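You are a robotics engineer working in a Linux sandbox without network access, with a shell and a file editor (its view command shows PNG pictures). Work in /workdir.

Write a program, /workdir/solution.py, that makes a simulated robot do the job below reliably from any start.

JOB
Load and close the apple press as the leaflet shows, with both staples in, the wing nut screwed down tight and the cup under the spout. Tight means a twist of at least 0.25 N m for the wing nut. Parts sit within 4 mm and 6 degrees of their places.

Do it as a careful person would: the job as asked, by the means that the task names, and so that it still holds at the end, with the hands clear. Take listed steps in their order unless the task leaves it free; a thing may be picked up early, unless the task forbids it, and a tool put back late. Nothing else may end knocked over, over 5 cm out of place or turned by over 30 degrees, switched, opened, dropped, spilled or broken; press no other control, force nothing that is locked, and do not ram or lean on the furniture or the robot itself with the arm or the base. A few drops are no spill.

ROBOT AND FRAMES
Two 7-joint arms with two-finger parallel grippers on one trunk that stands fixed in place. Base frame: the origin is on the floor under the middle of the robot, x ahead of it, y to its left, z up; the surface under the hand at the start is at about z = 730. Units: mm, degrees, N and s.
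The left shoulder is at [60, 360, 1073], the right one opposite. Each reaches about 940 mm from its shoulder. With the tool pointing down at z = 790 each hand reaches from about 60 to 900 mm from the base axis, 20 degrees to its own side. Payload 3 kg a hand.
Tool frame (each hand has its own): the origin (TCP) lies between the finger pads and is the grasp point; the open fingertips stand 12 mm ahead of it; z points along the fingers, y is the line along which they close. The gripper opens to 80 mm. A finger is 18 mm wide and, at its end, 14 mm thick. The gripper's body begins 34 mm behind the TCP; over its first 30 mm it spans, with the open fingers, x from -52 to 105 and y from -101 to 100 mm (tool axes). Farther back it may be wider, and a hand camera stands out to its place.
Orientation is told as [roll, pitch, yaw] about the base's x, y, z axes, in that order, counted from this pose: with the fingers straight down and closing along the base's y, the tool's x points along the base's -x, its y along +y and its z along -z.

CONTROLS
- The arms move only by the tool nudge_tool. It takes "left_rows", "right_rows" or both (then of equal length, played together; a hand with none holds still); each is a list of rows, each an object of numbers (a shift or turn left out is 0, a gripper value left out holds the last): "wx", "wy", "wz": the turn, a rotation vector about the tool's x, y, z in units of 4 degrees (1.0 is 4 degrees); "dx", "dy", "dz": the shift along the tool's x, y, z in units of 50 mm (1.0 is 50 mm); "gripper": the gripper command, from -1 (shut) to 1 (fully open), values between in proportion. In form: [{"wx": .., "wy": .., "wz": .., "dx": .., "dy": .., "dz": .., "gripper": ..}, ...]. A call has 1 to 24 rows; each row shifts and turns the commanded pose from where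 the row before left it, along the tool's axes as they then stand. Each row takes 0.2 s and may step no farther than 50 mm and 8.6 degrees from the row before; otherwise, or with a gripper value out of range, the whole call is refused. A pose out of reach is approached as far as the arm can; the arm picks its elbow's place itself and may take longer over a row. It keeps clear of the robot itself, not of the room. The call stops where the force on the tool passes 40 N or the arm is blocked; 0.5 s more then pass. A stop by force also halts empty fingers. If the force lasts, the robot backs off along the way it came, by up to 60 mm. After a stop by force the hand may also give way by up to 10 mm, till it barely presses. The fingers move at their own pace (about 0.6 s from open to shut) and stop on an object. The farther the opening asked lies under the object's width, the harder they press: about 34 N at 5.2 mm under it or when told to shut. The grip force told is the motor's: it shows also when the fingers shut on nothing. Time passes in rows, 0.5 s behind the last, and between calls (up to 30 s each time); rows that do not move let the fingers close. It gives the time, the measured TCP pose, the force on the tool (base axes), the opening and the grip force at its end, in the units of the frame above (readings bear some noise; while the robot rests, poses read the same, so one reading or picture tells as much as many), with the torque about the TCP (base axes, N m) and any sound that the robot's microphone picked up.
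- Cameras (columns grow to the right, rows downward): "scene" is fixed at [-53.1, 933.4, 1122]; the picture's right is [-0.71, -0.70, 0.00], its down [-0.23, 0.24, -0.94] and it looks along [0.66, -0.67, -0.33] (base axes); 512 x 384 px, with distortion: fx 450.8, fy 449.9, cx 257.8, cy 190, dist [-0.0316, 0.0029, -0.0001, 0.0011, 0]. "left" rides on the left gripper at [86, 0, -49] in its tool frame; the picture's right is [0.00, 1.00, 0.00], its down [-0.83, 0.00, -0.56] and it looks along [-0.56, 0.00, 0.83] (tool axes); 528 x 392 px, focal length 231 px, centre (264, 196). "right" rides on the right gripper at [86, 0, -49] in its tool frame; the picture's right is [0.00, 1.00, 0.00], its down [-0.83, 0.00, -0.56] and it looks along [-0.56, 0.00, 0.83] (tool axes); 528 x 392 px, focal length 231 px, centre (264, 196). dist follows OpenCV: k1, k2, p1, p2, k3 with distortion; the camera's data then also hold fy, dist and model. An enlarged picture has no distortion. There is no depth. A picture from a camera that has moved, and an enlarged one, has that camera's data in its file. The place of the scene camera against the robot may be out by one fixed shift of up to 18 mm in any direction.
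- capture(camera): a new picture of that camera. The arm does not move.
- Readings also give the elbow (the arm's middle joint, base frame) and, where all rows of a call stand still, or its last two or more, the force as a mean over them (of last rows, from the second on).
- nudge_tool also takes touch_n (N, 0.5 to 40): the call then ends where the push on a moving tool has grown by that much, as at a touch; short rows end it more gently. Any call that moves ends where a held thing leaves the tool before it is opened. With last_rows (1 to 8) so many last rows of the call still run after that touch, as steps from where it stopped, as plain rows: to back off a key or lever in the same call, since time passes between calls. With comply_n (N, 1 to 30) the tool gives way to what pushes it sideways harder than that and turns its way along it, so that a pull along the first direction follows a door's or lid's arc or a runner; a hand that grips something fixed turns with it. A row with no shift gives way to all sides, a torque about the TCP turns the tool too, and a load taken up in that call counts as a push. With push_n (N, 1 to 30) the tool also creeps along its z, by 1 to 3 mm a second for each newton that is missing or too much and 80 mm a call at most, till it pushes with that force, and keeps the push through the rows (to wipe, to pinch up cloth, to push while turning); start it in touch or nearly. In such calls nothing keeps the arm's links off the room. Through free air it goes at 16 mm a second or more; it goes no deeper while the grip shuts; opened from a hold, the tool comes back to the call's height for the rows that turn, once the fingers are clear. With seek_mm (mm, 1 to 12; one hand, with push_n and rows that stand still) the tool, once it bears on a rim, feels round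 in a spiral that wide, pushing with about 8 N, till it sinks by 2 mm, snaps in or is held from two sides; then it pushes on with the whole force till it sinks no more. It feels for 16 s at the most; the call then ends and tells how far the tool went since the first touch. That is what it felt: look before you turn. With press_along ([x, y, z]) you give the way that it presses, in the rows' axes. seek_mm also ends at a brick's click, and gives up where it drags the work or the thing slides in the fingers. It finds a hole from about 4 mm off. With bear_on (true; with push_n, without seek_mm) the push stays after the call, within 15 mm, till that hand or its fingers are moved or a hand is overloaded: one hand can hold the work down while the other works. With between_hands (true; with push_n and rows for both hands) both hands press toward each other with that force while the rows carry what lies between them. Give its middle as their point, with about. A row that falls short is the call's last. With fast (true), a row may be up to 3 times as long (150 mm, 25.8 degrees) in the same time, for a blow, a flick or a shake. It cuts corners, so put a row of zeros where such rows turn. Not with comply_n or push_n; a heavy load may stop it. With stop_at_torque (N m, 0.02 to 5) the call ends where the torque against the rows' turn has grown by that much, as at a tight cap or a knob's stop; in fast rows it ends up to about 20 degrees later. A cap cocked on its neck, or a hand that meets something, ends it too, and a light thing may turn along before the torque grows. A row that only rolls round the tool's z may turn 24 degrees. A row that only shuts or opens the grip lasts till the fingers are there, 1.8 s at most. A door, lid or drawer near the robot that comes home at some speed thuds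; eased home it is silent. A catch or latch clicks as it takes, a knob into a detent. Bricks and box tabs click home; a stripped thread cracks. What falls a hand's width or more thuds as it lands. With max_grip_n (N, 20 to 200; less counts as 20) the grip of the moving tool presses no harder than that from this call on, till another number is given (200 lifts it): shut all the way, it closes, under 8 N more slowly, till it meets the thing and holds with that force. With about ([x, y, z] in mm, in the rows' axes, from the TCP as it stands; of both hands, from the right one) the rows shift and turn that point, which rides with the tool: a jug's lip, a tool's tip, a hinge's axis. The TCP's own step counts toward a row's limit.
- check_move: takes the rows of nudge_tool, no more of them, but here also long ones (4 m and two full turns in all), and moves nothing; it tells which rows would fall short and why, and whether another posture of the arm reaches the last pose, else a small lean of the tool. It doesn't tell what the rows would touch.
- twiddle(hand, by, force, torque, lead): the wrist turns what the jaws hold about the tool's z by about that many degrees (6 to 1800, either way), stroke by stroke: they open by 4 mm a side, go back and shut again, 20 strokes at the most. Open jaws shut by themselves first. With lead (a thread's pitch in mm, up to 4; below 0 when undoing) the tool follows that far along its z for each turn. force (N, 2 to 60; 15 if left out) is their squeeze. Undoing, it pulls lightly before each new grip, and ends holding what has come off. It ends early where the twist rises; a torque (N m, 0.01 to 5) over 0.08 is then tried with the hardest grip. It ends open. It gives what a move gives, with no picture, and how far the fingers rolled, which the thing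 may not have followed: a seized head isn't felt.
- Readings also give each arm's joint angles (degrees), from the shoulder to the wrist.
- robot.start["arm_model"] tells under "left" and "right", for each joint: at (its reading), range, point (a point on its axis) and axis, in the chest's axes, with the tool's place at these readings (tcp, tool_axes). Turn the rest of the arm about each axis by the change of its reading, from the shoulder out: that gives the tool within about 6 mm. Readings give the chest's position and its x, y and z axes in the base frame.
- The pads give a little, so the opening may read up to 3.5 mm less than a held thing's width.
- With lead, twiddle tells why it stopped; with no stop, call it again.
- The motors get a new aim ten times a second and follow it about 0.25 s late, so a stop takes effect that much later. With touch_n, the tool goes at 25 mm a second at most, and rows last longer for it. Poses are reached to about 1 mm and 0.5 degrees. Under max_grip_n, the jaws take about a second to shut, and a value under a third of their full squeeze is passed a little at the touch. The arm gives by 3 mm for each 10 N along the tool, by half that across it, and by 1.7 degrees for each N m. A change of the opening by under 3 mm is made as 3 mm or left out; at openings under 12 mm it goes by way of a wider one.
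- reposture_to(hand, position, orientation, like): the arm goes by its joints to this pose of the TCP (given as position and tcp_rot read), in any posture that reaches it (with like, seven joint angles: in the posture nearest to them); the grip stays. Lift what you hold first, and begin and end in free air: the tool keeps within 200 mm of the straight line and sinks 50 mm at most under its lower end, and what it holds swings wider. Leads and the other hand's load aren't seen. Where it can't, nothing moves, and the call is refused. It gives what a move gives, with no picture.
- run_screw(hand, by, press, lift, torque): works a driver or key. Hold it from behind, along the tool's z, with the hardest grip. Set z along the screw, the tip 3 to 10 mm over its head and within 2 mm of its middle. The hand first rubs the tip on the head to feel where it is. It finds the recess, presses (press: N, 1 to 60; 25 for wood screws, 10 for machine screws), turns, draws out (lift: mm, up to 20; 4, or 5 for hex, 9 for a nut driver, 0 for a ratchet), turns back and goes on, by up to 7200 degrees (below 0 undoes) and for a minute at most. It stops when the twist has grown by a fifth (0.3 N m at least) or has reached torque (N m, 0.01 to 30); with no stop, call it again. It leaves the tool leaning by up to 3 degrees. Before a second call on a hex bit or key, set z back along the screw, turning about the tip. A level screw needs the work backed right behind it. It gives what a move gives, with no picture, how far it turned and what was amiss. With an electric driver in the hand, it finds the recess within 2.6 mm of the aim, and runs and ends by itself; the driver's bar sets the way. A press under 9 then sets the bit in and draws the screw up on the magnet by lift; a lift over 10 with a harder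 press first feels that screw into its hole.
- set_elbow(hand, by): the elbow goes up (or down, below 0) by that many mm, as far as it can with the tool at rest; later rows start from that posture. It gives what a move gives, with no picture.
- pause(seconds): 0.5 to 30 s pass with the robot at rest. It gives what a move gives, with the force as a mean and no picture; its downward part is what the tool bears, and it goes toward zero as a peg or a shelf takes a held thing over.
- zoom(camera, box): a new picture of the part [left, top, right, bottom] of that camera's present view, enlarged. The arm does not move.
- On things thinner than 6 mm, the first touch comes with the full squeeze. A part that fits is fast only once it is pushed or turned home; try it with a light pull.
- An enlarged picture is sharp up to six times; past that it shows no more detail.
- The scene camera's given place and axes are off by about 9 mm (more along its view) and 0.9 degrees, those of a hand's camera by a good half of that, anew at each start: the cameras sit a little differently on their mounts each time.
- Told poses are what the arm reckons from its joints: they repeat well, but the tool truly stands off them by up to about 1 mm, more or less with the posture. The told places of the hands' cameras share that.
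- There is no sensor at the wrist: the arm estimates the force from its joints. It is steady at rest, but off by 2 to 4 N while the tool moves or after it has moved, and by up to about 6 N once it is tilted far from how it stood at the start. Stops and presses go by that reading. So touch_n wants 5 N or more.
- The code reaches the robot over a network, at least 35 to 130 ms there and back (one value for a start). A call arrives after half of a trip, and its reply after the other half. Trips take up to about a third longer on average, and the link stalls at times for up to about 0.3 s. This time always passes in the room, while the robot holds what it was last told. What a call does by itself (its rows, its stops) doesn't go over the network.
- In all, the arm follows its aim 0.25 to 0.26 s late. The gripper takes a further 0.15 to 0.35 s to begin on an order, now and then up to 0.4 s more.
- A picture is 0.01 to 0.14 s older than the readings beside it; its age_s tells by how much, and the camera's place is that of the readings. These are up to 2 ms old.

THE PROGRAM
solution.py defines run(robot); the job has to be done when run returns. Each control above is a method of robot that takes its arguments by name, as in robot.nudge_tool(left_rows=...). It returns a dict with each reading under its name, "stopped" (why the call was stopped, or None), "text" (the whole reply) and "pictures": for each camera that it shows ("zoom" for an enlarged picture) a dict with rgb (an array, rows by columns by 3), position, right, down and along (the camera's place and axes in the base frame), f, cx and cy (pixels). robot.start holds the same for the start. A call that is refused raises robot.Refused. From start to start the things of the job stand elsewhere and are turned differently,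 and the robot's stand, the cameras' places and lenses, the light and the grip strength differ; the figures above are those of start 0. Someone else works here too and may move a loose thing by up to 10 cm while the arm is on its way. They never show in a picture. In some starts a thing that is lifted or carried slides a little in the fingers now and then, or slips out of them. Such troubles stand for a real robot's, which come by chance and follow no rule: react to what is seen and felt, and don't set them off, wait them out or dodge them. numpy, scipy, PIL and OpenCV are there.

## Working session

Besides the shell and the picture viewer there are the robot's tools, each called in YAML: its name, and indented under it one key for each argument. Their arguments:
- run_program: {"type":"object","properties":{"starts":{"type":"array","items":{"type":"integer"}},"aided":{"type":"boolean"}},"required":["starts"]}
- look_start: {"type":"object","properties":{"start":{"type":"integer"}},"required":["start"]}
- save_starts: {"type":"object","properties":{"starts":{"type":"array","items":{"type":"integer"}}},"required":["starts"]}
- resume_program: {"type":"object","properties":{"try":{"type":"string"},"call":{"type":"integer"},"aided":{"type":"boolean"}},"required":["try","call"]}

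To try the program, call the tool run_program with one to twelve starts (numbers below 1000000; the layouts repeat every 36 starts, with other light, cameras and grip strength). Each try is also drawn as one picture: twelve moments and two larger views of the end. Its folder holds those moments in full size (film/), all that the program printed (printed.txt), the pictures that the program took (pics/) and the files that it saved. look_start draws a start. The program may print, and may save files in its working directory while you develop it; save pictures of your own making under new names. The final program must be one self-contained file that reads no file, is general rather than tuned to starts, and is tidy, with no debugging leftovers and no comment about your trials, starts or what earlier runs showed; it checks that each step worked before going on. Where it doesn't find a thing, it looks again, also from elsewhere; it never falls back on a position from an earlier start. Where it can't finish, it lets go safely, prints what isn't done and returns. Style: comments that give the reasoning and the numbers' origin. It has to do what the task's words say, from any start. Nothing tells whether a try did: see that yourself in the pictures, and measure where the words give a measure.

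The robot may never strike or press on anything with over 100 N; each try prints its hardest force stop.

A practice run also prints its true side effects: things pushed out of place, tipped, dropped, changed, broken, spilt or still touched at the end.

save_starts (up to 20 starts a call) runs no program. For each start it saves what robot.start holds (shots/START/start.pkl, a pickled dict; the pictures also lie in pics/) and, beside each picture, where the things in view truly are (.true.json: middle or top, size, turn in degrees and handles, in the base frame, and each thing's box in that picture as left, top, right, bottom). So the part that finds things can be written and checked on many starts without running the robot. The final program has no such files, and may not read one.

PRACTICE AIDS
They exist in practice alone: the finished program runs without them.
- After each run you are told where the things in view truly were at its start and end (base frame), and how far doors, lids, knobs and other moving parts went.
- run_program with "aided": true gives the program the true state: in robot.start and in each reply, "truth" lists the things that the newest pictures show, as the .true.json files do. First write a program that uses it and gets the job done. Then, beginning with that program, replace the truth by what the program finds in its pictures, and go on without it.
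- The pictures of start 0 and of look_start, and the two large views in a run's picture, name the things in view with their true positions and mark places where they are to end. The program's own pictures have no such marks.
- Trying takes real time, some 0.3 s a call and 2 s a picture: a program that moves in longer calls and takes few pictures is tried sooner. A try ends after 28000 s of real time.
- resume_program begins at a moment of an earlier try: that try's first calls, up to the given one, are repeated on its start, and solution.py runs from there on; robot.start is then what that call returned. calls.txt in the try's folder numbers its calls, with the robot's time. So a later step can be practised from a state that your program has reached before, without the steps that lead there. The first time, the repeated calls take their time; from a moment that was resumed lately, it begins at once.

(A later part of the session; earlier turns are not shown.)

```bash
cd /workdir; head -c 29000 dev/src/60_job.py
```

```text
# ---------------------------------------------------------------- the job

# Where the hands survey the table from, 360 mm above it: x, y, heading and lean.
STATIONS = {"right": [(680, -300, 0, 0), (640, -60, 25, 0), (450, -380, -70, 20), (450, -60, 60, 20), (560, -200, 160, 20)],
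            "left": [(680, 250, 0, 0), (640, 600, 25, 0), (430, 620, 70, 20), (450, 200, -60, 20), (560, 400, -160, 20)]}
OTHER_STATIONS = {"right": [(720, -160, -30, 0), (600, -460, -100, 10), (400, -220, 0, 15), (560, -20, 110, 15)],
                  "left": [(720, 440, 30, 0), (580, 720, 100, 10), (400, 420, 0, 15), (580, 120, -110, 15)]}
# The parts that are easiest to tell come first; what is known is left out of the later searches.
SEARCH_ORDER = (STAND, PLATE, NUT, BOARD, LEAFLET, HOLDER, BASKET, BAG, BLOCK, CUP, STAPLE)
MOVED = 100.0  # the most that a thing is moved by, from the task
NEARBY = 2.1 * MOVED  # one that falls may roll about as far again
SEEN, GONE = 0.45, 0.3  # an outline's support: a thing in its place has over 0.5, bare table under 0.2
IN_HAND = [(1.5, 0.5, 1, 1, 2, 1), (5, 0.5, 5, 2, 6, 3)]  # spreads in the tool's axes: as gripped, and slid
ASKEW = (3, 3, 4, 4, 4, 3)  # the spread of a part that may have caught on an edge
ASKEW_FALL = 15.0  # a part that has turned in the fingers touches the table this much sooner
OFF_SHIFT, OFF_TURN = 2.6, 4.5  # the task's 4 mm and 6 degrees, less the cameras' error
TIGHT = 0.8  # N m: the task's 0.25, with room for a reading that is off by 0.2
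MOST_ATTEMPTS = 18  # for one part: transfers, stages on the way, and recoveries


def screw_gap(stand, points):
    """How near to the screw those of the points are that lie lower than its top."""
    local = apply(inv(stand.pose), points)
    return norm(local[local[:, 2] < SCREW_TOP + 8, :2], axis=1).min(initial=np.inf)


class Job:
    def __init__(self, link):
        self.hands = {name: Hand(link, name) for name in HANDS}
        self.planner = Planner({name: hand.arm for name, hand in self.hands.items()})
        self.steps = leaflet_steps()
        self.things, self.table = [], None
        self.setbacks = Counter()  # for each choice of hand and grip

    # ------------------------------------------------------------ what is where

    def all_of(self, kind):
        return [thing for thing in self.things if thing.kind is kind]

    @property
    def stand(self):
        return self.all_of(STAND)[0]

    def press(self):
        return self.all_of(STAND) + [thing for thing in self.things if thing.place]

    def loose(self, *kinds):
        return [thing for thing in besides(self.things, *self.press()) if not kinds or thing.kind in kinds]

    def missing(self):
        return [kind for kind in SEARCH_ORDER if len(self.all_of(kind)) < kind.count]

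    def undone(self):
        """The open places of each step that is not done, in the leaflet's order."""
        steps = [besides(step, *(thing.place for thing in self.things)) for step in self.steps]
        return [places for places in steps if places]

    def relief(self, hand):
        return Relief(besides(self.things, hand.thing))

    def misfit(self, thing, place):
        """How far a part is off its place, as a share of what is allowed."""
        errors, middle = [], thing.kind.shape.middle
        for pose in place.poses():
            own = inv(self.stand.pose @ pose) @ thing.pose
            turn = norm(rotvec(own[:3, :3])) if place.period else tilt_of(own)
            errors.append(max(norm(apply(own, middle) - middle) / OFF_SHIFT, turn / OFF_TURN))
        return min(errors)

    def adopt(self):
        """Counts the parts of the present step that sit in their places. The nut has to be tight as well."""
        for place in itertools.chain(*self.undone()[:1]):
            for part in self.loose(place.kind):
                if part.kind is not NUT and self.misfit(part, place) < 1:
                    part.place = place

    # ------------------------------------------------------------ getting about

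    def travel(self, hand, path, joints=None, strain=None):
        """Brings the hand to the path's start, in a posture from which it can follow the rest."""
        arm, load, relief = hand.arm, hand.load(), self.relief(hand)
        if joints is None:
            (joints,), (strain,) = arm.solve(path[:1], relief)
        cost, way, _ = arm.best_way(hand.joints, hand.pose, path, relief, load)
        # A change of posture swings the hand about, so with a load it is the last resort.
        if cost < (IMPOSSIBLE if hand.thing else min(strain + 1.6, IMPOSSIBLE)) and hand.reaches(way):
            return self.follow(hand, way)
        gate = arm.gate(path[0])
        cost, way, joints = arm.best_way(joints, path[0], [gate], relief, load)
        if cost >= IMPOSSIBLE:
            raise Trouble(f"the {hand.name} hand finds no way")
        self.rise(hand)
        hand.reposture(gate, joints)
        self.follow(hand, way[::-1] + path[:1])

    def follow(self, hand, way):
        """The stand may have been moved since it was last seen, so the hand nears the screw by feel."""
        points = np.vstack([HOUSING_POINTS, hand.load()])
        gaps = [min([screw_gap(stand, apply(pose, points)) for stand in self.all_of(STAND)] + [MOVED + 16])
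                for pose in (hand.pose, *way)]
        for wary, legs in itertools.groupby(zip(np.diff(gaps) < 0, way), key=lambda leg: leg[0]):
            # 12 N are clear of a turning arm's error in force, and well short of what shifts or tips the stand.
            options = dict(step=20.0, touch_n=12.0) if wary else dict(step=30.0, turn=7.0) if hand.thing else {}
            try:
                hand.move(*(pose for _, pose in legs), **options)
            except Trouble as trouble:
                trouble.thing = trouble.thing or (self.stand if wary else None)
                raise

    def rise(self, hand):
        hand.move(*hand.arm.best_way(hand.joints, hand.pose, [hand.arm.gate(hand.pose)], self.relief(hand), hand.load())[1])

    def park(self, hand):
        """Beside its own shoulder the hand is out of the other arm's way."""
        side = np.sign(hand.arm.shoulder[1])
        pose = frame((270, 620 * side, TABLE + 430), tool_axes(50 * side, 0))
        if apart(hand.pose, pose)[0] > 20:
            self.travel(hand, [pose])

    def call_up(self, name):
        for hand in self.hands.values():
            if hand.name != name:
                self.park(hand)
        return self.hands[name]

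    # ------------------------------------------------------------ looking

    def tour(self, name, tools):
        """The views of one hand from those of the frames that it gets to."""
        hand, views = self.call_up(name), []
        hand.jaws(80)
        for tool in tools:
            try:
                self.travel(hand, [tool])
            except Trouble as trouble:
                print(f"One view is left out: {trouble}.")
            else:
                views.append(hand.look())
        return views

    def survey(self):
        """Looks over the whole table, and again from elsewhere if something is missing."""
        views = []
        for stations in (STATIONS, OTHER_STATIONS):
            for name, spots in stations.items():
                views += self.tour(name, [frame((x, y, TABLE + 360), tool_axes(*angles)) for x, y, *angles in spots])
            if self.table is None:
                self.first_sight(views)
            else:
                self.recognise(views, WORKSPACE)
            if not self.missing():
                return

    def first_sight(self, views):
        """The fingers show how each camera sits, the bare table its colour cast. All parts stand upright so far."""
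        for hand in self.hands.values():
            own = [view for view in views if view.camera is hand.camera]
            for _ in range(2):
                fit(own, mount(hand.camera), [])
            hand.camera.tint = table_tint(own)
        self.table = table_outline(views)
        for kinds in (SEARCH_ORDER[:4], SEARCH_ORDER[4:-1]):
            self.find(views, kinds, WORKSPACE, fallen=False)
            # Each thing is seen from several sides, which also trims the cameras' places.
            bodies = [Body([thing], thing.slack(5)) for thing in self.things]
            refine(views, bodies + [mount(hand.camera) for hand in self.hands.values()], self.things, (4, 3, 2, 1.5))
        self.find(views, [STAPLE], WORKSPACE, fallen=False)

    def find(self, views, kinds, window, fallen):
        for kind in kinds:
            seats = [self.stand.pose @ pose for places in self.undone()[:1] for place in places
                     for pose in place.poses() if place.kind is kind and self.all_of(STAND)]
            seats += [holder.pose @ frame((0, side * HOLDER_SEAT, HOLDER_TOP - PRONG))
                      for holder in self.all_of(HOLDER) for side in (1, -1) if kind is STAPLE]
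            finder = Finder(views, kind, self.things, self.table, window)
            self.things += finder.find(seats, fallen and bool(kind.upright.choices))[:kind.count - len(self.all_of(kind))]

    def recognise(self, views, window):
        """Checks the things that the views show, and looks for those that are missing."""
        if self.all_of(STAND):
            self.find_press(views, window)
        for thing in self.loose():
            within = ((window[0] < thing.middle()[:2]) & (thing.middle()[:2] < window[1])).all()
            if within and self.support_of(views, thing, least=80) < SEEN:
                self.things.remove(thing)
        # A part that falls may shift those that were put on last.
        for step in [step for step in self.steps if step not in self.undone()][-1:]:
            for part in [thing for thing in self.things if thing.place in step and thing.kind is not NUT]:
                if self.support_of(views, part, least=80) < GONE or self.misfit(part, part.place) > 1.3:
                    part.place = None
        self.find(views, self.missing(), window, fallen=True)
        if self.all_of(STAND):
            self.adopt()

    def look_around(self, trouble):
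        """Looks from several sides at the thing that a trouble was about, or at where it was last."""
        thing, others = trouble.thing, besides(self.things, trouble.thing)
        lost = isinstance(trouble, Lost) and thing in self.loose()
        if lost:
            # The hand keeps clear of where it would have come down.
            thing.pose = shifted(thing.pose, z=-max(Relief(others).clearance([thing.pose], thing.kind.points, 0)[0], 0))
        try:
            views = self.tour(*self.planner.viewpoints(thing.middle(), Relief(self.things)))
        finally:
            self.things = others if lost else self.things
        if views:
            self.recognise(views, thing.middle()[:2] + [[-NEARBY], [NEARBY]])

    def support_of(self, views, thing, least=25):
        """Measures a thing anew and tells its outline's support; 1 if too little of it is in sight to doubt it."""
        share = locate(views, [thing], self.things, [thing.slack(3)], least=least)
        if share is None:
            return 1.0
        if thing.pose[2, 3] > TABLE + BASE_TOP / 2:
            askew = Thing(thing.kind, thing.pose)
            better = locate(views, [askew], besides(self.things, thing), [ASKEW], least=least) or 0.0
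            if better > share + 0.1 and askew.rest.tilt(askew.pose) > LEVEL:
                thing.pose, share = askew.pose, better
        return share

    def measure_press(self, views):
        share = locate(views, self.press(), self.things, [level(0.8, 0.25), level(2.5, 1)], self.stand.pose, least=60)
        if share is not None and share < GONE:
            raise Lost(self.stand)

    def find_press(self, views, window):
        try:
            self.measure_press(views)
        except Lost:
            guesses = Finder(views, STAND, self.loose(), self.table, window).guesses(STAND.upright, [0], 4)
            locate(views, self.press(), self.things, [level(8, 5)], starts=[self.stand.pose, *guesses])

    def measure_held(self, hand):
        """Takes a picture, measures how the part lies in the fingers and gives the view."""
        view, thing = hand.look(), hand.thing
        if hand.grip.exact:
            starts = [view.tool @ inv(hand.grip.tool), thing.pose]
            if (locate([view], [thing], self.things, IN_HAND, view.tool, starts) or 1) < GONE:
                raise Trouble(f"the {thing.kind.name} does not lie in the fingers as it was gripped")
            hand.held = inv(view.tool) @ thing.pose
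        return view

    # ------------------------------------------------------------ taking and giving

    def reach_for(self, hand, plan):
        """Brings the fingers to where the plan has them, checking on the way that all is still as it was."""
        thing, grip = plan.thing, plan.grip
        self.travel(hand, plan.path, plan.joints, plan.strain)
        if not hand.reaches(plan.path[1:]):
            raise Trouble(f"the {hand.name} arm cannot follow the way for the {thing.kind.name}")
        hand.jaws(plan.opening)
        views, planned = [hand.look()], thing.middle()
        if self.support_of(views, thing) < SEEN:
            raise Lost(thing)
        for other in besides(self.loose(), thing):
            if norm(other.middle() - planned) < 260 and self.support_of(views, other, least=80) < GONE:
                raise Lost(other)
        self.measure_press(views)
        hand.move(shifted(thing.pose @ grip.tool, z=HOVER - 10))
        hand.come_to(thing, grip)
        # One more look, since the thing may have been moved during the way down.
        if (locate([hand.look()], [Thing(thing.kind, thing.pose)], besides(self.things, thing), [thing.slack(2)]) or 1) < GONE:
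            raise Lost(thing)

    def take(self, hand, thing, grip):
        if thing.kind is BLOCK and grip.exact:
            self.check_side(hand, thing, grip)
        hand.grasp(thing, grip)
        hand.move(shifted(hand.pose, z=LIFT), step=12.0)
        self.measure_held(hand)

    def check_side(self, hand, block, grip):
        """A block is 24 mm wide and 22 high. Which side is up is hard to see, but the jaws tell."""
        hand.jaws(0)
        if abs(hand.width - (24 + BLOCK_HEIGHT - grip.width)) < 0.8:
            (rest,) = besides(BLOCK.rests, block.rest)
            block.pose = block.pose @ inv(block.rest.centred) @ rest.centred
            raise Trouble("the block lies on its other side")

    def hand_over(self, giver, meeting):
        """Brings the held part to the meeting and gives the other hand, which then holds it."""
        thing, taker, grip = giver.thing, self.hands[meeting.hand], meeting.grip
        self.travel(giver, [giver.tool_for(pose) for pose in (meeting.outside(), meeting.above(), meeting.at())])
        self.measure_held(giver)
        if hands_clash(inv(giver.held), giver.width, grip.tool, grip.width, 2.0):
            raise Trouble(f"the {thing.kind.name} has slid too far for the other hand to take it")
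        self.travel(taker, [backed(meeting.at() @ grip.tool, back) for back in (WAIT, WAIT / 2, 0)])
        taker.jaws(grip.width + OPENINGS[1] + 4)
        try:
            giver.move(giver.tool_for(meeting.at()), step=30.0)
            self.measure_held(giver)
            for back in (WAIT / 2, 45):
                taker.move(backed(thing.pose @ grip.tool, back), step=25.0)
                giver.check_hold()
                scene = self.things + [Thing(GRIPPER, giver.pose), *fingers_at(giver.pose, giver.width)]
                locate([taker.look()], [thing], scene, [(1.5,) * 6])
            taker.come_to(thing, grip)
            taker.grasp(thing, grip)
            giver.let_go(OPENINGS[1])
        finally:
            # The empty hand backs away first, and then out of the other's way.
            empty = giver if taker.thing else taker
            empty.jaws(empty.width + RELEASE * (empty is taker))
            empty.move(backed(empty.pose, 30), step=8.0)
            empty.move(backed(empty.pose, WAIT - 60))
            self.park(empty)
        self.measure_held(taker)
        return taker

    def give(self, hand, goal):
        """Carries the held part to the goal and lowers it there; it is still held afterwards."""
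        self.travel(hand, [hand.tool_for(pose) for pose in (goal.outside(), goal.above(), goal.at())])
        if goal.place:
            self.measure_press([self.measure_held(hand)])
        # What catches on an edge is lifted and tried again a little to the side.
        for aside in ((0, 0), (0, 0), (1.5, 0), (0, 1.5), (-1.5, 0), (0, -1.5)):
            hand.move(hand.tool_for(goal.above()), step=15.0)
            view = self.measure_held(hand)
            if goal.place:
                self.measure_press([view])
            if goal.place and hand.thing.kind is STAPLE:
                down = self.pin(hand, goal, view, aside)
            else:
                hand.settle(hand.tool_for(goal.at(*aside, goal.rise)))
                down = hand.lower(goal.at(*aside), goal.fall if goal.place else ASKEW_FALL)
            if down:
                return
            hand.move(at_height(hand.pose, hand.tool_for(goal.above())[2, 3]), step=12.0)
        raise Trouble(f"the {hand.thing.kind.name} does not go down where it should", goal.stand)

    def pin(self, hand, goal, view, aside):
        """Puts a staple into the lugs and tells whether it went down.

        The halves may stand too far apart for both prongs at once. So the staple tilts, one
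        prong goes in a little and draws its half up, and the other one follows as it rights itself.
        """
        halves, level_pose = self.all_of(BASKET), goal.at()
        refine([view], [Body([half], level(1.5, 1.5)) for half in halves], self.things)
        holes = np.vstack([apply(half.pose, [(x, HOLE_Y, LUG_TOP) for x in (HOLE_X, -HOLE_X)]) for half in halves])
        holes = apply(inv(level_pose), holes + self.stand.pose[:3, :2] @ aside)
        lead, other = sorted(holes[np.argsort(norm(holes, axis=1))[:2]], key=lambda hole: -abs(hole[1]))
        side = np.sign(lead[1])
        line = (lead - other) / norm(lead - other)
        axes = rot([0, 0, -np.degrees(np.arcsin(side * line[0]))])

        def staple(tip, height, tilt):
            """The staple's frame with the leading tip at a height over a point."""
            return level_pose @ frame(tip + [0, 0, height], axes @ rot([-side * tilt, 0, 0])) @ frame((0, -side * HOLE_Y, 0))

        hand.move(hand.tool_for(staple(lead, 6, 15)), step=10.0, turn=4.0)
        hand.settle(hand.tool_for(staple(lead, 3, 15)))
        drawn = other + 2 * HOLE_Y * line
        for pose in (staple(lead, -4, 15), staple(drawn, -4, 15), staple(drawn, -5, 0), staple(drawn, -16, 0)):
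            if hand.feel(hand.tool_for(pose), step=1.0):
                return False
        # With both prongs in, the staple takes the halves along to the middle.
        hand.feel(hand.tool_for(goal.at(z=PRONG - 18)), step=1.0)
        return hand.lower(hand.pose @ hand.held @ frame((0, 0, 18 - PRONG)))

    def release(self, hand, pose, ease=0.0):
        """Lets go of the part, which then stands at about this pose, and gives two views of it."""
        thing = hand.thing
        if ease:
            hand.move(shifted(hand.pose, z=ease))
        hand.let_go(RELEASE + 2)
        thing.pose = pose
        hand.move(shifted(hand.pose, z=HOVER / 2), step=10.0)
        views = [hand.look()]
        hand.move(shifted(hand.pose, z=HOVER / 2))
        return views + [hand.look()]

    def free_spot(self, hand):
        return self.planner.free_spot(hand.name, hand.grip, hand.thing, self.relief(hand), self.table)

    def transfer(self, plan):
        hand, thing, goal = self.call_up(plan.hand), plan.thing, plan.goal
        self.reach_for(hand, plan)
        if isinstance(goal, Drag):
            hand.draw(goal.at() @ plan.grip.tool)
            thing.pose, thing.detours = goal.at(), thing.detours + 1
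            raise Lost(thing, "has been drawn aside")
        self.take(hand, thing, plan.grip)
        if isinstance(goal, Meeting):
            hand = self.hand_over(hand, goal)
            goal = goal.onward or self.free_spot(hand)
        self.give(hand, goal)
        if thing.kind is NUT and goal.place:
            thing.pose = upright(*hand.pose[:2, 3], hand.pose[2, 3] - hand.grip.tool[2, 3], yaw_of(hand.pose @ hand.held))
            hand.thing = None
            return self.screw_down(hand, thing, goal.place)
        # The finger inside a basket half rests on the bag and would drag it along as it opens.
        views = self.release(hand, goal.at(), 2.0 * (thing.kind is BASKET and bool(goal.place)))
        if goal.place:
            self.measure_press(views)
        if self.support_of(views, thing) < GONE:
            raise Lost(thing)
        self.adopt()
        thing.detours += not thing.place
        if goal.place and not thing.place:
            raise Trouble(f"the {thing.kind.name} seems to be off its place", thing)

    # ------------------------------------------------------------ the wing nut

    def screw_down(self, hand, nut, place):
        """Turns the nut, which is on the screw and in the jaws, down in half turns till it is tight."""
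        for _ in range(20):  # 12 mm at a pitch of 2 mm are 12 half turns
            before = hand.pose
            tight = self.stroke(hand)
            sunk = before[2, 3] - hand.pose[2, 3]
            nut.pose = upright(*nut.pose[:3, 3] - [0, 0, sunk], yaw_of(nut.pose) + yaw_of(hand.pose @ inv(before)))
            hand.jaws(56)
            hand.move(shifted(hand.pose, z=34))
            if tight and nut.pose[2, 3] - (self.stand.pose @ place.pose)[2, 3] > 5:
                raise Trouble("the wing nut jams above the plate", nut)
            if tight:
                nut.place = place
                return
            hand.roll(-180, 22.5)
            self.grip_nut(hand, nut)
        raise Trouble("the wing nut does not get tight", nut)

    def grip_nut(self, hand, nut):
        """The pads may slip on the hub, so the wings are looked at anew.

        The fingers come down 35 degrees ahead, close behind the wings, which they push once it gets hard.
        """
        foot = nut.pose[:3, 3]
        locate([hand.look()], [nut], self.things, [level(1, 3), level(1, 20)])
        nut.pose = upright(*foot, yaw_of(nut.pose))
        heading = yaw_of(hand.pose @ frame(axes=DOWN))
        tool = frame(foot + [0, 0, 21], tool_axes(heading + wrap(yaw_of(nut.pose) - 35 - heading, 180), 0))
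        hand.move(shifted(tool, z=30))
        if hand.feel(tool):
            raise Trouble("the fingers touched the wing nut on their way down", nut)
        hand.settle(tool)
        hand.jaws(0)

    def stroke(self, hand):
        """Turns as far as the wrist goes, pushing lightly; tells whether the nut got tight."""
        for _ in range(8):
            room = hand.arm.roll_room(hand.joints)
            if room > 8 and hand.roll(min(room, 240), 10, push_n=5, stop_at_torque=0.5):
                # The torque reads true only at rest, so the last of the way goes in small steps.
                for _ in range(4):
                    hand.roll(4, 2)
                    if hand.reading("wrist_torque")[2] > TIGHT:
                        hand.roll(-2, 2)
                        return True
        return False

    def resume_nut(self, nut, place):
        """Goes back to a nut that is on the screw already."""
        takes = self.planner.takes([nut.pose], [choice for choice in NUT.upright.choices if choice[1].exact], Relief(self.things))[0]
        if not takes:
            raise Trouble("no hand gets at the wing nut", nut)
        name, grip = min(takes, key=lambda choice: takes[choice][1])
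        hand = self.call_up(name)
        hand.jaws(56)
        self.travel(hand, [shifted(nut.pose @ grip.tool, z=34)])
        self.grip_nut(hand, nut)
        self.screw_down(hand, nut, place)

    # ------------------------------------------------------------ all steps

    def advance(self, places):
        """One transfer towards filling one of the places."""
        parts = self.loose(places[0].kind)
        if parts[0].kind is NUT and norm(apply(inv(self.stand.pose), parts[0].middle())[:2]) < 4:
            return self.resume_nut(parts[0], places[0])
        # A part that lies on the press but not in its place is in the others' way.
        parts = [part for part in parts if norm(part.middle()[:2] - self.stand.pose[:2, 3]) < 115] or parts
        goals = [Goal(pose, place, self.stand) for place in places for pose in place.poses()]
        plans = self.planner.choose(self.things, parts, goals, self.table)
        if not plans:
            raise Trouble(f"no grip brings the {parts[0].kind.name} to its place", parts[0])
        plan = min(plans, key=lambda plan: plan.cost + self.setbacks[plan.hand, plan.grip])
        try:
            self.transfer(plan)
        except Trouble:
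            self.setbacks[plan.hand, plan.grip] += 1
            raise

    def set_down(self, hand):
        """Puts down, by feel, what the hand still holds after a trouble."""
        thing = hand.thing
        hand.feel(shifted(hand.pose, z=LIFT), step=10.0, touch=15.0)
        goal = self.free_spot(self.call_up(hand.name))
        self.travel(hand, [hand.tool_for(goal.at(z=2 * LIFT)), hand.tool_for(goal.at())])
        hand.lower(goal.at(), ASKEW_FALL)
        self.release(hand, goal.at())
        return Trouble(f"the {thing.kind.name} was put down", thing)

    def clear_hands(self):
        """Opens the hands a little and takes them up."""
        for hand in self.hands.values():
            if hand.pose[2, 3] < TABLE + SCREW_TOP + 80:
                hand.let_go(RELEASE)
                hand.feel(shifted(hand.pose, z=HOVER), step=10.0, touch=15.0)
                self.rise(hand)

    def recover(self, troubles):
        """Frees the hands and looks at what the troubles were about."""
        troubles += [self.set_down(hand) for hand in self.hands.values() if hand.thing]
        self.clear_hands()
        while troubles:
            trouble = troubles.pop()
            if trouble.thing in self.things:
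                self.look_around(trouble)
        if self.missing():
            self.survey()

    def work(self):
        for hand in self.hands.values():
            hand.move(at_height(hand.pose, TABLE + 370))
        self.survey()
        self.load()

    def load(self):
        troubles, attempts = [], Counter()
        while self.undone():
            places = self.undone()[0]
            kind = places[0].kind
            attempts[tuple(places)] += 1
            if attempts[tuple(places)] > MOST_ATTEMPTS:
                raise Trouble(f"the {kind.name} does not get into its place")
            if not troubles and not (self.all_of(STAND) and self.loose(kind)):
                raise Trouble(f"the {(kind if self.all_of(STAND) else STAND).name} is not to be seen")
            try:
                if troubles:
                    self.recover(troubles)
                else:
                    self.advance(places)
            except Trouble as trouble:
                print(f"Looking again: {trouble}.")
                troubles.append(trouble)

    def leave(self):
        for hand in self.hands.values():
            if hand.thing:
                self.set_down(hand)
        self.clear_hands()
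        for hand in self.hands.values():
            self.park(hand)


def carry_out(job):
    for action in (job.work, job.leave):
        try:
            action()
        except Trouble as trouble:
            print(f"Giving up: {trouble}.")
    undone = ", ".join(place.kind.name for places in job.undone() for place in places)
    print(f"Not done, since these are not in place: {undone}." if undone else
          "The press is loaded and closed, the wing nut is tight and the cup is under the spout.")


def run(robot):
    carry_out(Job(Link(robot)))
```

```bash
cd /workdir; tail -c +29001 dev/src/60_job.py
```

```text
(no output)
```

```bash
cd /workdir; cat dev/src/50_vision.py
```

```text
# ---------------------------------------------------------------- measuring in pictures

FAR = 5000.0  # the depth of a pixel that shows nothing known
DRAWS = np.vstack([np.zeros(6), np.random.default_rng(0).normal(size=(799, 6))])  # trial steps of a search


def sample(image, pixels):
    """The image's values at an array of pixels; 0 outside it."""
    shape = pixels.shape[:-1] + image.shape[2:]
    if not pixels.size:
        return np.zeros(shape)
    return cv2.remap(image, np.float32(pixels).reshape(len(pixels), -1, 2), None, cv2.INTER_LINEAR).reshape(shape)


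def doubled(normals):
    """Directions with their angle doubled, so that both signs of a contrast count alike."""
    x, y = normals[..., 0], normals[..., 1]
    return np.stack([x * x - y * y, 2 * x * y], -1)


def edges_of(colours):
    """Two fields of doubled directions: the edges' energy, and thin edges of strength 0 to 1."""
    dx, dy = (cv2.Sobel(colours, cv2.CV_32F, *order) / 8 for order in ((1, 0), (0, 1)))
    energy = np.dstack([(dx * dx - dy * dy).sum(2), (2 * dx * dy).sum(2)])
    size = norm(energy, axis=2) + 1e-6
    slope, angle = np.sqrt(size), np.arctan2(energy[..., 1], energy[..., 0]) / 2
    crest = cv2.Canny(np.int16(100 * slope * np.cos(angle)), np.int16(100 * slope * np.sin(angle)), 1, 1, L2gradient=True)
    return energy, energy * ((crest > 0) * strength(slope, cv2.GaussianBlur(colours[..., 0], (0, 0), 2)) / size)[..., None]


def strength(slope, brightness):
    """0 for the grain and the table's mottling (under 1.5 % a pixel), 1 for a plain edge (5 %)."""
    return np.clip((slope / (brightness + 30) - 0.015) / 0.035, 0, 1)


def spread_out(thin, blur):
    """Thin edges blurred so that they keep their strength in their middle."""
    return cv2.GaussianBlur(thin, (0, 0), blur) * np.float32(blur * np.sqrt(2 * np.pi))


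def tints_of(rgb):
    """Red against green and green against blue, as logarithms: shade hardly changes them."""
    logs = np.log(rgb + 6)
    return logs[..., :2] - logs[..., 1:]


class Camera:
    """How a hand camera truly sits against its told place, and the tint of the table in it."""

    def __init__(self):
        self.pose = np.eye(4)
        self.tint = None


class View:
    """A hand camera's picture, with the fingers that stand in it."""

    def __init__(self, picture, camera, tool, opening):
        self.camera, self.tool, self.fingers = camera, tool, fingers_at(tool, opening)
        axes = np.array([picture["right"], picture["down"], picture["along"]]).T
        self.told = frame(picture["position"], Rotation.from_matrix(axes).as_matrix())
        self.focal, self.centre = picture["f"], np.array([picture["cx"], picture["cy"]]) - 0.5
        rgb = cv2.GaussianBlur(np.float32(picture["rgb"]), (0, 0), 0.8)
        self.tints = cv2.GaussianBlur(tints_of(rgb), (0, 0), 1.0)
        self.colours = rgb @ np.float32([[0.33, 1.2, 0], [0.34, -1.35, 1.2], [0.33, 0, -1.45]])
        self.energy, self.thin = edges_of(self.colours)
        self.blurred, self.likenesses = {}, {}
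        # inside leaves out the border and the gripper's body, which reaches in from below.
        self.inside = np.pad(np.ones(np.subtract(rgb.shape[:2], 6), np.float32), 3)
        cv2.fillConvexPoly(self.inside, self.hull(apply(tool, box(-20, 20, -100, 100, -60, -34))), 0)

    @cached_property
    def free(self):
        """The part of the picture that is inside and not behind the fingers."""
        mask = self.inside.copy()
        for finger in self.fingers:
            for solid in FINGER.solids:
                corners = solid.corners[:, None] + 1.2 * box(-1, 1, -1, 1, -1, 1)
                cv2.fillConvexPoly(mask, self.hull(apply(finger.pose, corners.reshape(-1, 3))), 0)
        return mask

    @property
    def pose(self):
        return self.told @ self.camera.pose

    def hull(self, points):
        return cv2.convexHull(np.int32(np.rint(self.project(points))))

    def depths(self, things):
        """For each pixel how far off the nearest of the things is; 0 where the view is not free."""
        pixels = np.mgrid[:self.free.shape[0]:2, :self.free.shape[1]:2][::-1].transpose(1, 2, 0) + 0.5
        rays = np.dstack([(pixels - self.centre) / self.focal, np.ones(pixels.shape[:2])]) @ self.pose[:3, :3].T
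        rays = (rays / norm(rays, axis=2, keepdims=True)).reshape(-1, 3)
        depths = np.min([np.full(len(rays), FAR)] + [thing.reach(self.pose[:3, 3], rays) for thing in things], 0)
        depths = cv2.resize(np.float32(depths).reshape(pixels.shape[:2]), self.free.shape[::-1], interpolation=0)
        return self.free * cv2.erode(depths, np.ones((3, 3)))

    def sees(self, points, scene, mask):
        """Which points lie within the mask and behind nothing of the scene."""
        seen, eye = sample(mask, self.project(points)) > 0.99, self.pose[:3, 3]
        distance = norm(points - eye, axis=1)
        rays = (points - eye) / distance[:, None]
        for thing in scene:
            if seen.any():
                seen[seen] = thing.reach(eye, rays[seen]) > distance[seen] - 0.4
        return seen

    def project(self, points):
        local = apply(inv(self.pose), points)
        return local[..., :2] / np.maximum(local[..., 2:], 1.0) * self.focal + self.centre

    def rates(self, points, pivot):
        """How the points' pixels move with three shifts (per mm) and three turns (per degree) of the pivot."""
        axes = self.pose[:3, :3].T @ pivot[:3, :3]
        local = apply(inv(self.pose), points)
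        turns = np.cross(axes.T, (local - apply(inv(self.pose), pivot[:3, 3]))[:, None]) * np.radians(1)
        moves = np.concatenate([np.broadcast_to(axes.T, turns.shape), turns], 1) / local[:, None, 2:]
        return self.focal * (moves[..., :2] - moves[..., 2:] * (local[:, :2] / local[:, 2:])[:, None])

    def trace(self, thing, scene):
        """What is in sight of a thing's outline: points some 3 pixels apart, their pixels and normals."""
        points, directions = thing.kind.shape.outline(apply(inv(thing.pose), self.pose[:3, 3]), 3 / self.focal)
        points, directions = apply(thing.pose, points), directions @ thing.pose[:3, :3].T
        seen = self.sees(points, besides(scene, thing), self.inside if thing.kind is FINGERTIP else self.free)
        points, pixels = points[seen], self.project(points[seen])
        normals = (self.project(points + 0.1 * directions[seen]) - pixels)[:, ::-1] * [1, -1]
        return points, pixels, normals / (norm(normals, axis=1)[:, None] + 1e-9)

    def agreement(self, pixels, normals, blur):
        """How well edges within about blur pixels run across the normals, summed over the last axis."""
        if blur not in self.blurred:
            self.blurred[blur] = spread_out(self.thin, blur)
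        return np.clip((sample(self.blurred[blur], pixels) * doubled(normals)).sum(-1), 0, 1).sum(-1)

    def edges(self, pixels, normals, reach):
        """How far along each normal the likeliest edge within reach lies, and its strength."""
        steps = np.arange(-int(reach) - 2.0, int(reach) + 3)
        across = pixels[:, None] + steps[:, None] * normals[:, None]
        along = np.array([-1.5, 0, 1.5])[:, None] * (normals[:, ::-1] * [1, -1])[:, None, None]
        energy = sample(self.energy, across[:, :, None] + along).mean(2)
        slope = np.sqrt(np.maximum((energy * doubled(normals)[:, None]).sum(2), 0))
        before, peak, after = slope[:, :-2], slope[:, 1:-1], slope[:, 2:]
        places = steps[1:-1] + np.clip(0.5 * (after - before) / np.maximum(2 * peak - before - after, 1e-6), -0.5, 0.5)
        strong = strength(peak, sample(self.colours, across[:, 1:-1])[..., 0]) * ((peak >= before) & (peak > after))
        best = np.arange(len(pixels)), (strong * peak ** 0.3 * np.exp(-(places / reach) ** 2)).argmax(1)
        return places[best], strong[best]

    def likeness(self, kind):
        """0 to 1: the kind's hue within some 20 degrees, at half its saturation or more; for print, many edges."""
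        if kind not in self.likenesses and kind.tint is None:
            self.likenesses[kind] = np.minimum(cv2.GaussianBlur(norm(self.thin, axis=2), (0, 0), 7) * 12, 1)
        elif kind not in self.likenesses:
            tint = (self.tints - self.camera.tint) @ np.complex64([1, 1j]) / complex(*kind.tint)
            hue, saturation = np.angle(tint, deg=True) / 22, (np.abs(tint) - 0.25) / 0.35
            self.likenesses[kind] = np.float32(np.exp(-hue ** 2) * np.clip(saturation, 0, 1))
        return self.likenesses[kind]


class Body:
    """Things, or a camera, that may be off as one: by about spread, three shifts and three turns of the pivot."""

    def __init__(self, members, spread, pivot=None):
        self.members, self.spread = members, np.array(spread, float)
        self.pivot = frame(members[0].middle()) if pivot is None else pivot
        self.moved = np.zeros(6)  # in units of the spread

    def move(self, step):
        change = self.pivot @ twist(step * self.spread) @ inv(self.pivot)
        for member in self.members:
            member.pose = change @ member.pose
        self.pivot = change @ self.pivot
        self.moved += step


def level(shift, turn):
    """The spread of a thing that stands on something level."""
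    return shift, shift, 0, 0, 0, turn


def mount(camera):
    """The task gives a hand camera's place and axes as off by about 5 mm and 0.5 degrees."""
    return Body([camera], (3, 3, 3, 0.35, 0.35, 0.35), camera.pose)


def sightings(views, bodies, scene):
    """For each outline that the bodies move: its view, pixels and normals, and the pixels' rates."""
    slots = {member: k for k, body in enumerate(bodies) for member in body.members}
    spreads = np.array([body.spread for body in bodies])[..., None]
    for view in views:
        for thing in [member for member in slots if isinstance(member, Thing)] + view.fingers * (view.camera in slots):
            points, pixels, normals = view.trace(thing, scene)
            if len(points):
                rates = np.zeros((len(points), len(bodies), 6, 2))
                if thing in slots:
                    rates[:, slots[thing]] = view.rates(points, bodies[slots[thing]].pivot)
                if view.camera in slots:
                    rates[:, slots[view.camera]] = -view.rates(points, view.pose)
                yield view, pixels, normals, (rates * spreads).reshape(len(points), -1, 2)


def search(views, body, scene):
    """Moves the body, coarse to fine, to where its outline meets the most edges."""
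    for share in (1.0, 0.4, 0.15):
        steps, score, count = share * DRAWS * (body.spread > 0), 0.0, 1e-6
        for view, pixels, normals, rates in sightings(views, [body], scene):
            blur = 1.5 * 2 ** np.clip(np.rint(np.log2(share * np.median(norm(rates, axis=(1, 2))) / 5)), 0, 3)
            score += view.agreement(pixels[::3] + np.tensordot(steps, rates[::3], (1, 1)), normals[::3], blur)
            count += len(pixels[::3])
        body.move(steps[np.argmax(score / count - 0.004 * ((body.moved + steps) ** 2).sum(1))])


def refine(views, bodies, scene, reaches=(3.0, 2.0, 1.5)):
    """Least squares of the outlines against the nearest edges, for all bodies together."""
    for reach in reaches:
        rows = np.vstack([np.zeros((0, 6 * len(bodies) + 2))] + [
            np.column_stack([np.einsum("nki,ni->nk", rates, normals), *view.edges(pixels, normals, reach)])
            for view, pixels, normals, rates in sightings(views, bodies, scene)])
        rates, offsets, weights = rows[:, :-2], rows[:, -2], rows[:, -1]
        moved = np.concatenate([body.moved for body in bodies])
        step = np.zeros_like(moved)
        for _ in range(5):
            # Neighbouring points share the model's errors, so each counts as 2 pixels unsure.
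            weighted = rates.T * weights / (1 + (2 * (offsets - rates @ step) / reach) ** 2) ** 2 / 2.0 ** 2
            step = np.linalg.solve(weighted @ rates + np.eye(len(step)), weighted @ offsets - moved)
        for body, part in zip(bodies, step.reshape(-1, 6)):
            body.move(part)


def fit(views, body, scene):
    search(views, body, scene)
    refine(views, [body], scene)


def support(views, things, scene):
    """The share of the things' outlines in sight that lies on edges, and the number of their points."""
    found, count = 0.0, 0
    for view, thing in itertools.product(views, things):
        _, pixels, normals = view.trace(thing, scene)
        if len(pixels):
            offsets, weights = view.edges(pixels, normals, 2.0)
            found += weights @ np.exp(-(offsets / 1.5) ** 2)
            count += len(pixels)
    return found / max(count, 1), count


def locate(views, things, scene, spreads, pivot=None, starts=None, least=25):
    """Fits things that move as one and tells the support of the fit; None with no more than least points in sight.

    It tries each of the spreads from each start of the first thing. A later fit has to be clearly
    better than an earlier one, the more so the fewer points it rests on and the farther it went.
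    """
    kept, own = things[0].pose, [inv(things[0].pose) @ thing.pose for thing in things]
    best, result = -np.inf, None

    def put(pose):
        for thing, relative in zip(things, own):
            thing.pose = pose @ relative

    for spread, start in itertools.product(spreads, starts or [kept]):
        put(start)
        body = Body(things, spread, pivot)
        fit(views, body, scene)
        share, count = support(views, things, scene)
        merit = share - 0.006 * body.moved @ body.moved
        if count > least and merit > best + 0.04 + 4 / count:
            best, result, kept = merit, share, things[0].pose
    put(kept)
    return result


# ---------------------------------------------------------------- finding things

CELL = 3.0  # of the maps from above: about two pixels in the survey
FOUND = 0.73  # the merit of a part is over 0.8, that of a likeness on other things under 0.7
LEVEL = 6.0  # a fit that is free to tilt does so by up to 5 degrees on a part that lies level
WORKSPACE = np.array([[150.0, -660.0], [1050.0, 1020.0]])  # the corners of what the hands reach over the table


def grid_over(window, z):
    x, y = np.meshgrid(*(np.arange(low, high, CELL) for low, high in window.T))
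    return np.dstack([x, y, np.full_like(x, z)])


def overhead(views, depths, layers, grid):
    """The mean of the views' layers over a level grid. What lies at that height lines up, all else blurs."""
    total, weights = 0.0, 0.1
    for view, depth in zip(views, depths):
        pixels, rays = view.project(grid), grid - view.pose[:3, 3]
        distance = norm(rays, axis=2)
        weight = ((sample(depth, pixels) > distance) * (rays[..., 2] / distance) ** 2)[..., None]
        total, weights = total + weight * layers(view, pixels), weights + weight
    return np.float32(total / weights)


def table_tint(views):
    """Most of what the survey sees in the middle of the workspace is bare table."""
    grid = grid_over(WORKSPACE + [[150, 310], [-150, -420]], TABLE)
    return np.median(np.vstack([sample(view.tints, view.project(grid))[sample(view.free, view.project(grid)) > 0]
                                for view in views]), 0)


def table_outline(views):
    """The hull of the largest patch that has the table's tint."""
    grid = grid_over(WORKSPACE, TABLE)
    bare = overhead(views, [view.depths([]) for view in views], lambda view, pixels: norm(
        sample(view.tints, pixels) - view.camera.tint, axis=2, keepdims=True) < 0.06, grid)[..., 0] > 0.6
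    bare = cv2.morphologyEx(np.uint8(bare), cv2.MORPH_OPEN, np.ones((7, 7)))
    patches = cv2.findContours(bare, cv2.RETR_EXTERNAL, cv2.CHAIN_APPROX_SIMPLE)[0]
    return cv2.convexHull(max(patches, key=cv2.contourArea))[:, 0] * CELL + WORKSPACE[0]


def stencil(kind, pose, z):
    """A section of the part to match against maps of its colour and of edges; a perfect match gives 2."""
    size = CELL * int(kind.shape.radius / CELL + 5)
    grid = grid_over(np.array([[-size, -size], [size + 1, size + 1]]), z)
    inside = np.float32(kind.shape.holds(apply(inv(pose), grid), 1.2))
    around = cv2.dilate(inside, np.ones((7, 7))) - cv2.dilate(inside, np.ones((3, 3)))
    rim = edges_of(cv2.GaussianBlur(inside, (0, 0), 0.8)[..., None].repeat(3, 2))[0]
    return np.dstack([inside / inside.sum() - 0.6 * around / around.sum(), rim / norm(rim, axis=2).sum()])


def overlap(first, second):
    """Whether the first thing would reach into the second. Parts do sink into the stand, and prongs into holes."""
    core = first.kind.core[first.kind.core[:, 2] > PRONG] if first.kind is STAPLE else first.kind.core
    inside = second.kind.shape.holds(apply(inv(second.pose) @ first.pose, core), 0.0)
    return second.kind is not STAND and inside.mean() > 0.06


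class Finder:
    """Looks in some views for a kind of part besides the known things, within a window of the table."""

    STEP = 8.0  # between the heights at which a fallen part is looked for

    def __init__(self, views, kind, known, table, window):
        self.views, self.kind, self.known, self.window = views, kind, known, window
        self.depths, self.relief, self.maps = [view.depths(known) for view in views], Relief(known), {}
        grid = grid_over(window, TABLE)
        inside = cv2.fillConvexPoly(np.zeros(grid.shape[:2], np.uint8), np.int32((table - window[0]) / CELL), 1)
        self.inside = cv2.erode(inside, np.ones((7, 7)))[..., None]
        self.floor = np.float32(self.relief.under(grid, 0) - TABLE)

    def map_at(self, z):
        """The part's colour and the edges at a height above the table."""
        def layers(view, pixels):
            edges = spread_out(edges_of(sample(view.colours, pixels))[1], 1.2)
            return np.dstack([sample(view.likeness(self.kind), pixels), edges])

        z = 2 * round(z / 2)
        if z not in self.maps:
            self.maps[z] = self.inside * overhead(self.views, self.depths, layers, grid_over(self.window, TABLE + z))
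        return self.maps[z]

    def guesses(self, rest, lifts, count):
        """The likeliest frames of the part in this rest, lifted off the table by one of the lifts."""
        stencils = [[stencil(self.kind, rest.at(0, 0, 0, yaw), z) for yaw in rest.yaws] for z in rest.levels]
        border = len(stencils[0][0]) // 2
        # A part can only lie as high as something near it holds it up.
        highest = cv2.dilate(self.floor, cv2.getStructuringElement(cv2.MORPH_ELLIPSE, (2 * border - 9,) * 2))
        scores, heights = np.zeros((2, len(rest.yaws), *self.floor.shape), np.float32)
        for lift in lifts:
            room = (self.floor < lift + self.STEP)[..., None]
            maps = [cv2.copyMakeBorder(room * self.map_at(lift + z), *[border] * 4, cv2.BORDER_CONSTANT) for z in rest.levels]
            score = np.mean([[cv2.matchTemplate(one, each, cv2.TM_CCORR) for each in turned]
                             for one, turned in zip(maps, stencils)], 0) * (lift < highest + self.STEP / 2)
            heights[score > scores], scores = lift, np.maximum(score, scores)
        for _ in range(count):
            turn, row, column = best = np.unravel_index(scores.argmax(), scores.shape)
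            yield rest.at(*(self.window[0] + CELL * np.array([column, row])), TABLE + heights[best], rest.yaws[turn])
            turns = np.arange(turn - 4, turn + 5) % len(scores)
            scores[turns, max(row - 6, 0):row + 7, max(column - 6, 0):column + 7] = 0

    def level_fits(self, pose):
        guess = Thing(self.kind, pose)
        turn = 6 if guess.rest.period else 0
        search(self.views, Body([guess], level(5 + self.kind.shape.radius / 15, turn)), self.known)
        # A basket half also matches well when it is turned by one stave.
        for staves in (0, 1, -1) if guess.rest is BASKET.upright else (0,):
            thing = Thing(self.kind, guess.pose @ upright(0, 0, 0, staves * STAVE_PITCH))
            refine(self.views, [Body([thing], level(4, turn))], self.known)
            yield thing

    def free_fit(self, pose):
        thing = Thing(self.kind, pose)
        for spread in ((5, 5, 6, 14, 14, 8), (3, 3, 3, 5, 5, 4)):
            fit(self.views, Body([thing], spread), self.known)
        return thing

    def merit(self, thing):
        """Mainly the outline's support, and the share of the surface in sight that has the right colour."""
        share, count = support(self.views, [thing], self.known)
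        points = apply(thing.pose, self.kind.points)
        colours = np.concatenate([sample(view.likeness(self.kind), view.project(points[view.sees(points, self.known, view.free)]))
                                  for view in self.views])
        return share * count / (count + 15) + 0.4 * colours.sum() / (len(colours) + 1)

    def held_up(self, thing):
        """Whether the thing lies on something, and not in it."""
        gap = self.relief.clearance([thing.pose], self.kind.points, 4)[0]
        return gap < 5 and apply(thing.pose, self.kind.shape.corners)[:, 2].min() > TABLE - 5

    def candidates(self, seats, fallen):
        """Fitted parts, each with how much less it counts: a fit that is free to tilt matches more easily."""
        for pose in seats:
            thing = Thing(self.kind, pose)
            refine(self.views, [Body([thing], thing.slack(2))], self.known)
            yield thing, 0.0
        for rest in self.kind.rests if fallen else self.kind.rests[:1]:
            if rest is not STAPLE.upright:
                for pose in self.guesses(rest, [0], 4 if fallen else 2 * self.kind.count + 4):
                    yield from ((thing, 0.0) for thing in self.level_fits(pose))
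            for pose in self.guesses(rest, np.arange(0, self.floor.max() + self.STEP, self.STEP), 8) if fallen else ():
                thing = self.free_fit(pose)
                lying = thing.pose @ inv(thing.rest.centred)
                if tilt_of(lying) < LEVEL and abs(lying[2, 3] - TABLE) < 4:
                    yield from ((thing, 0.0) for thing in self.level_fits(thing.rest.at(*lying[:2, 3], TABLE, yaw_of(lying))))
                elif self.held_up(thing):
                    yield thing, 0.06

    def find(self, seats=(), fallen=False):
        """The parts in sight, the surest first: upright on the table or at one of the seats, or if fallen, anyhow."""
        ranked = [(self.merit(thing) - doubt, thing) for thing, doubt in self.candidates(seats, fallen)]
        found, least = [], FOUND - 0.15 * (self.kind is CUP)  # the white cup gains little by its colour
        for merit, thing in sorted(ranked, key=lambda pair: -pair[0]):
            if merit > least and not any(overlap(thing, other) for other in self.known + found):
                found.append(thing)
        return found
```

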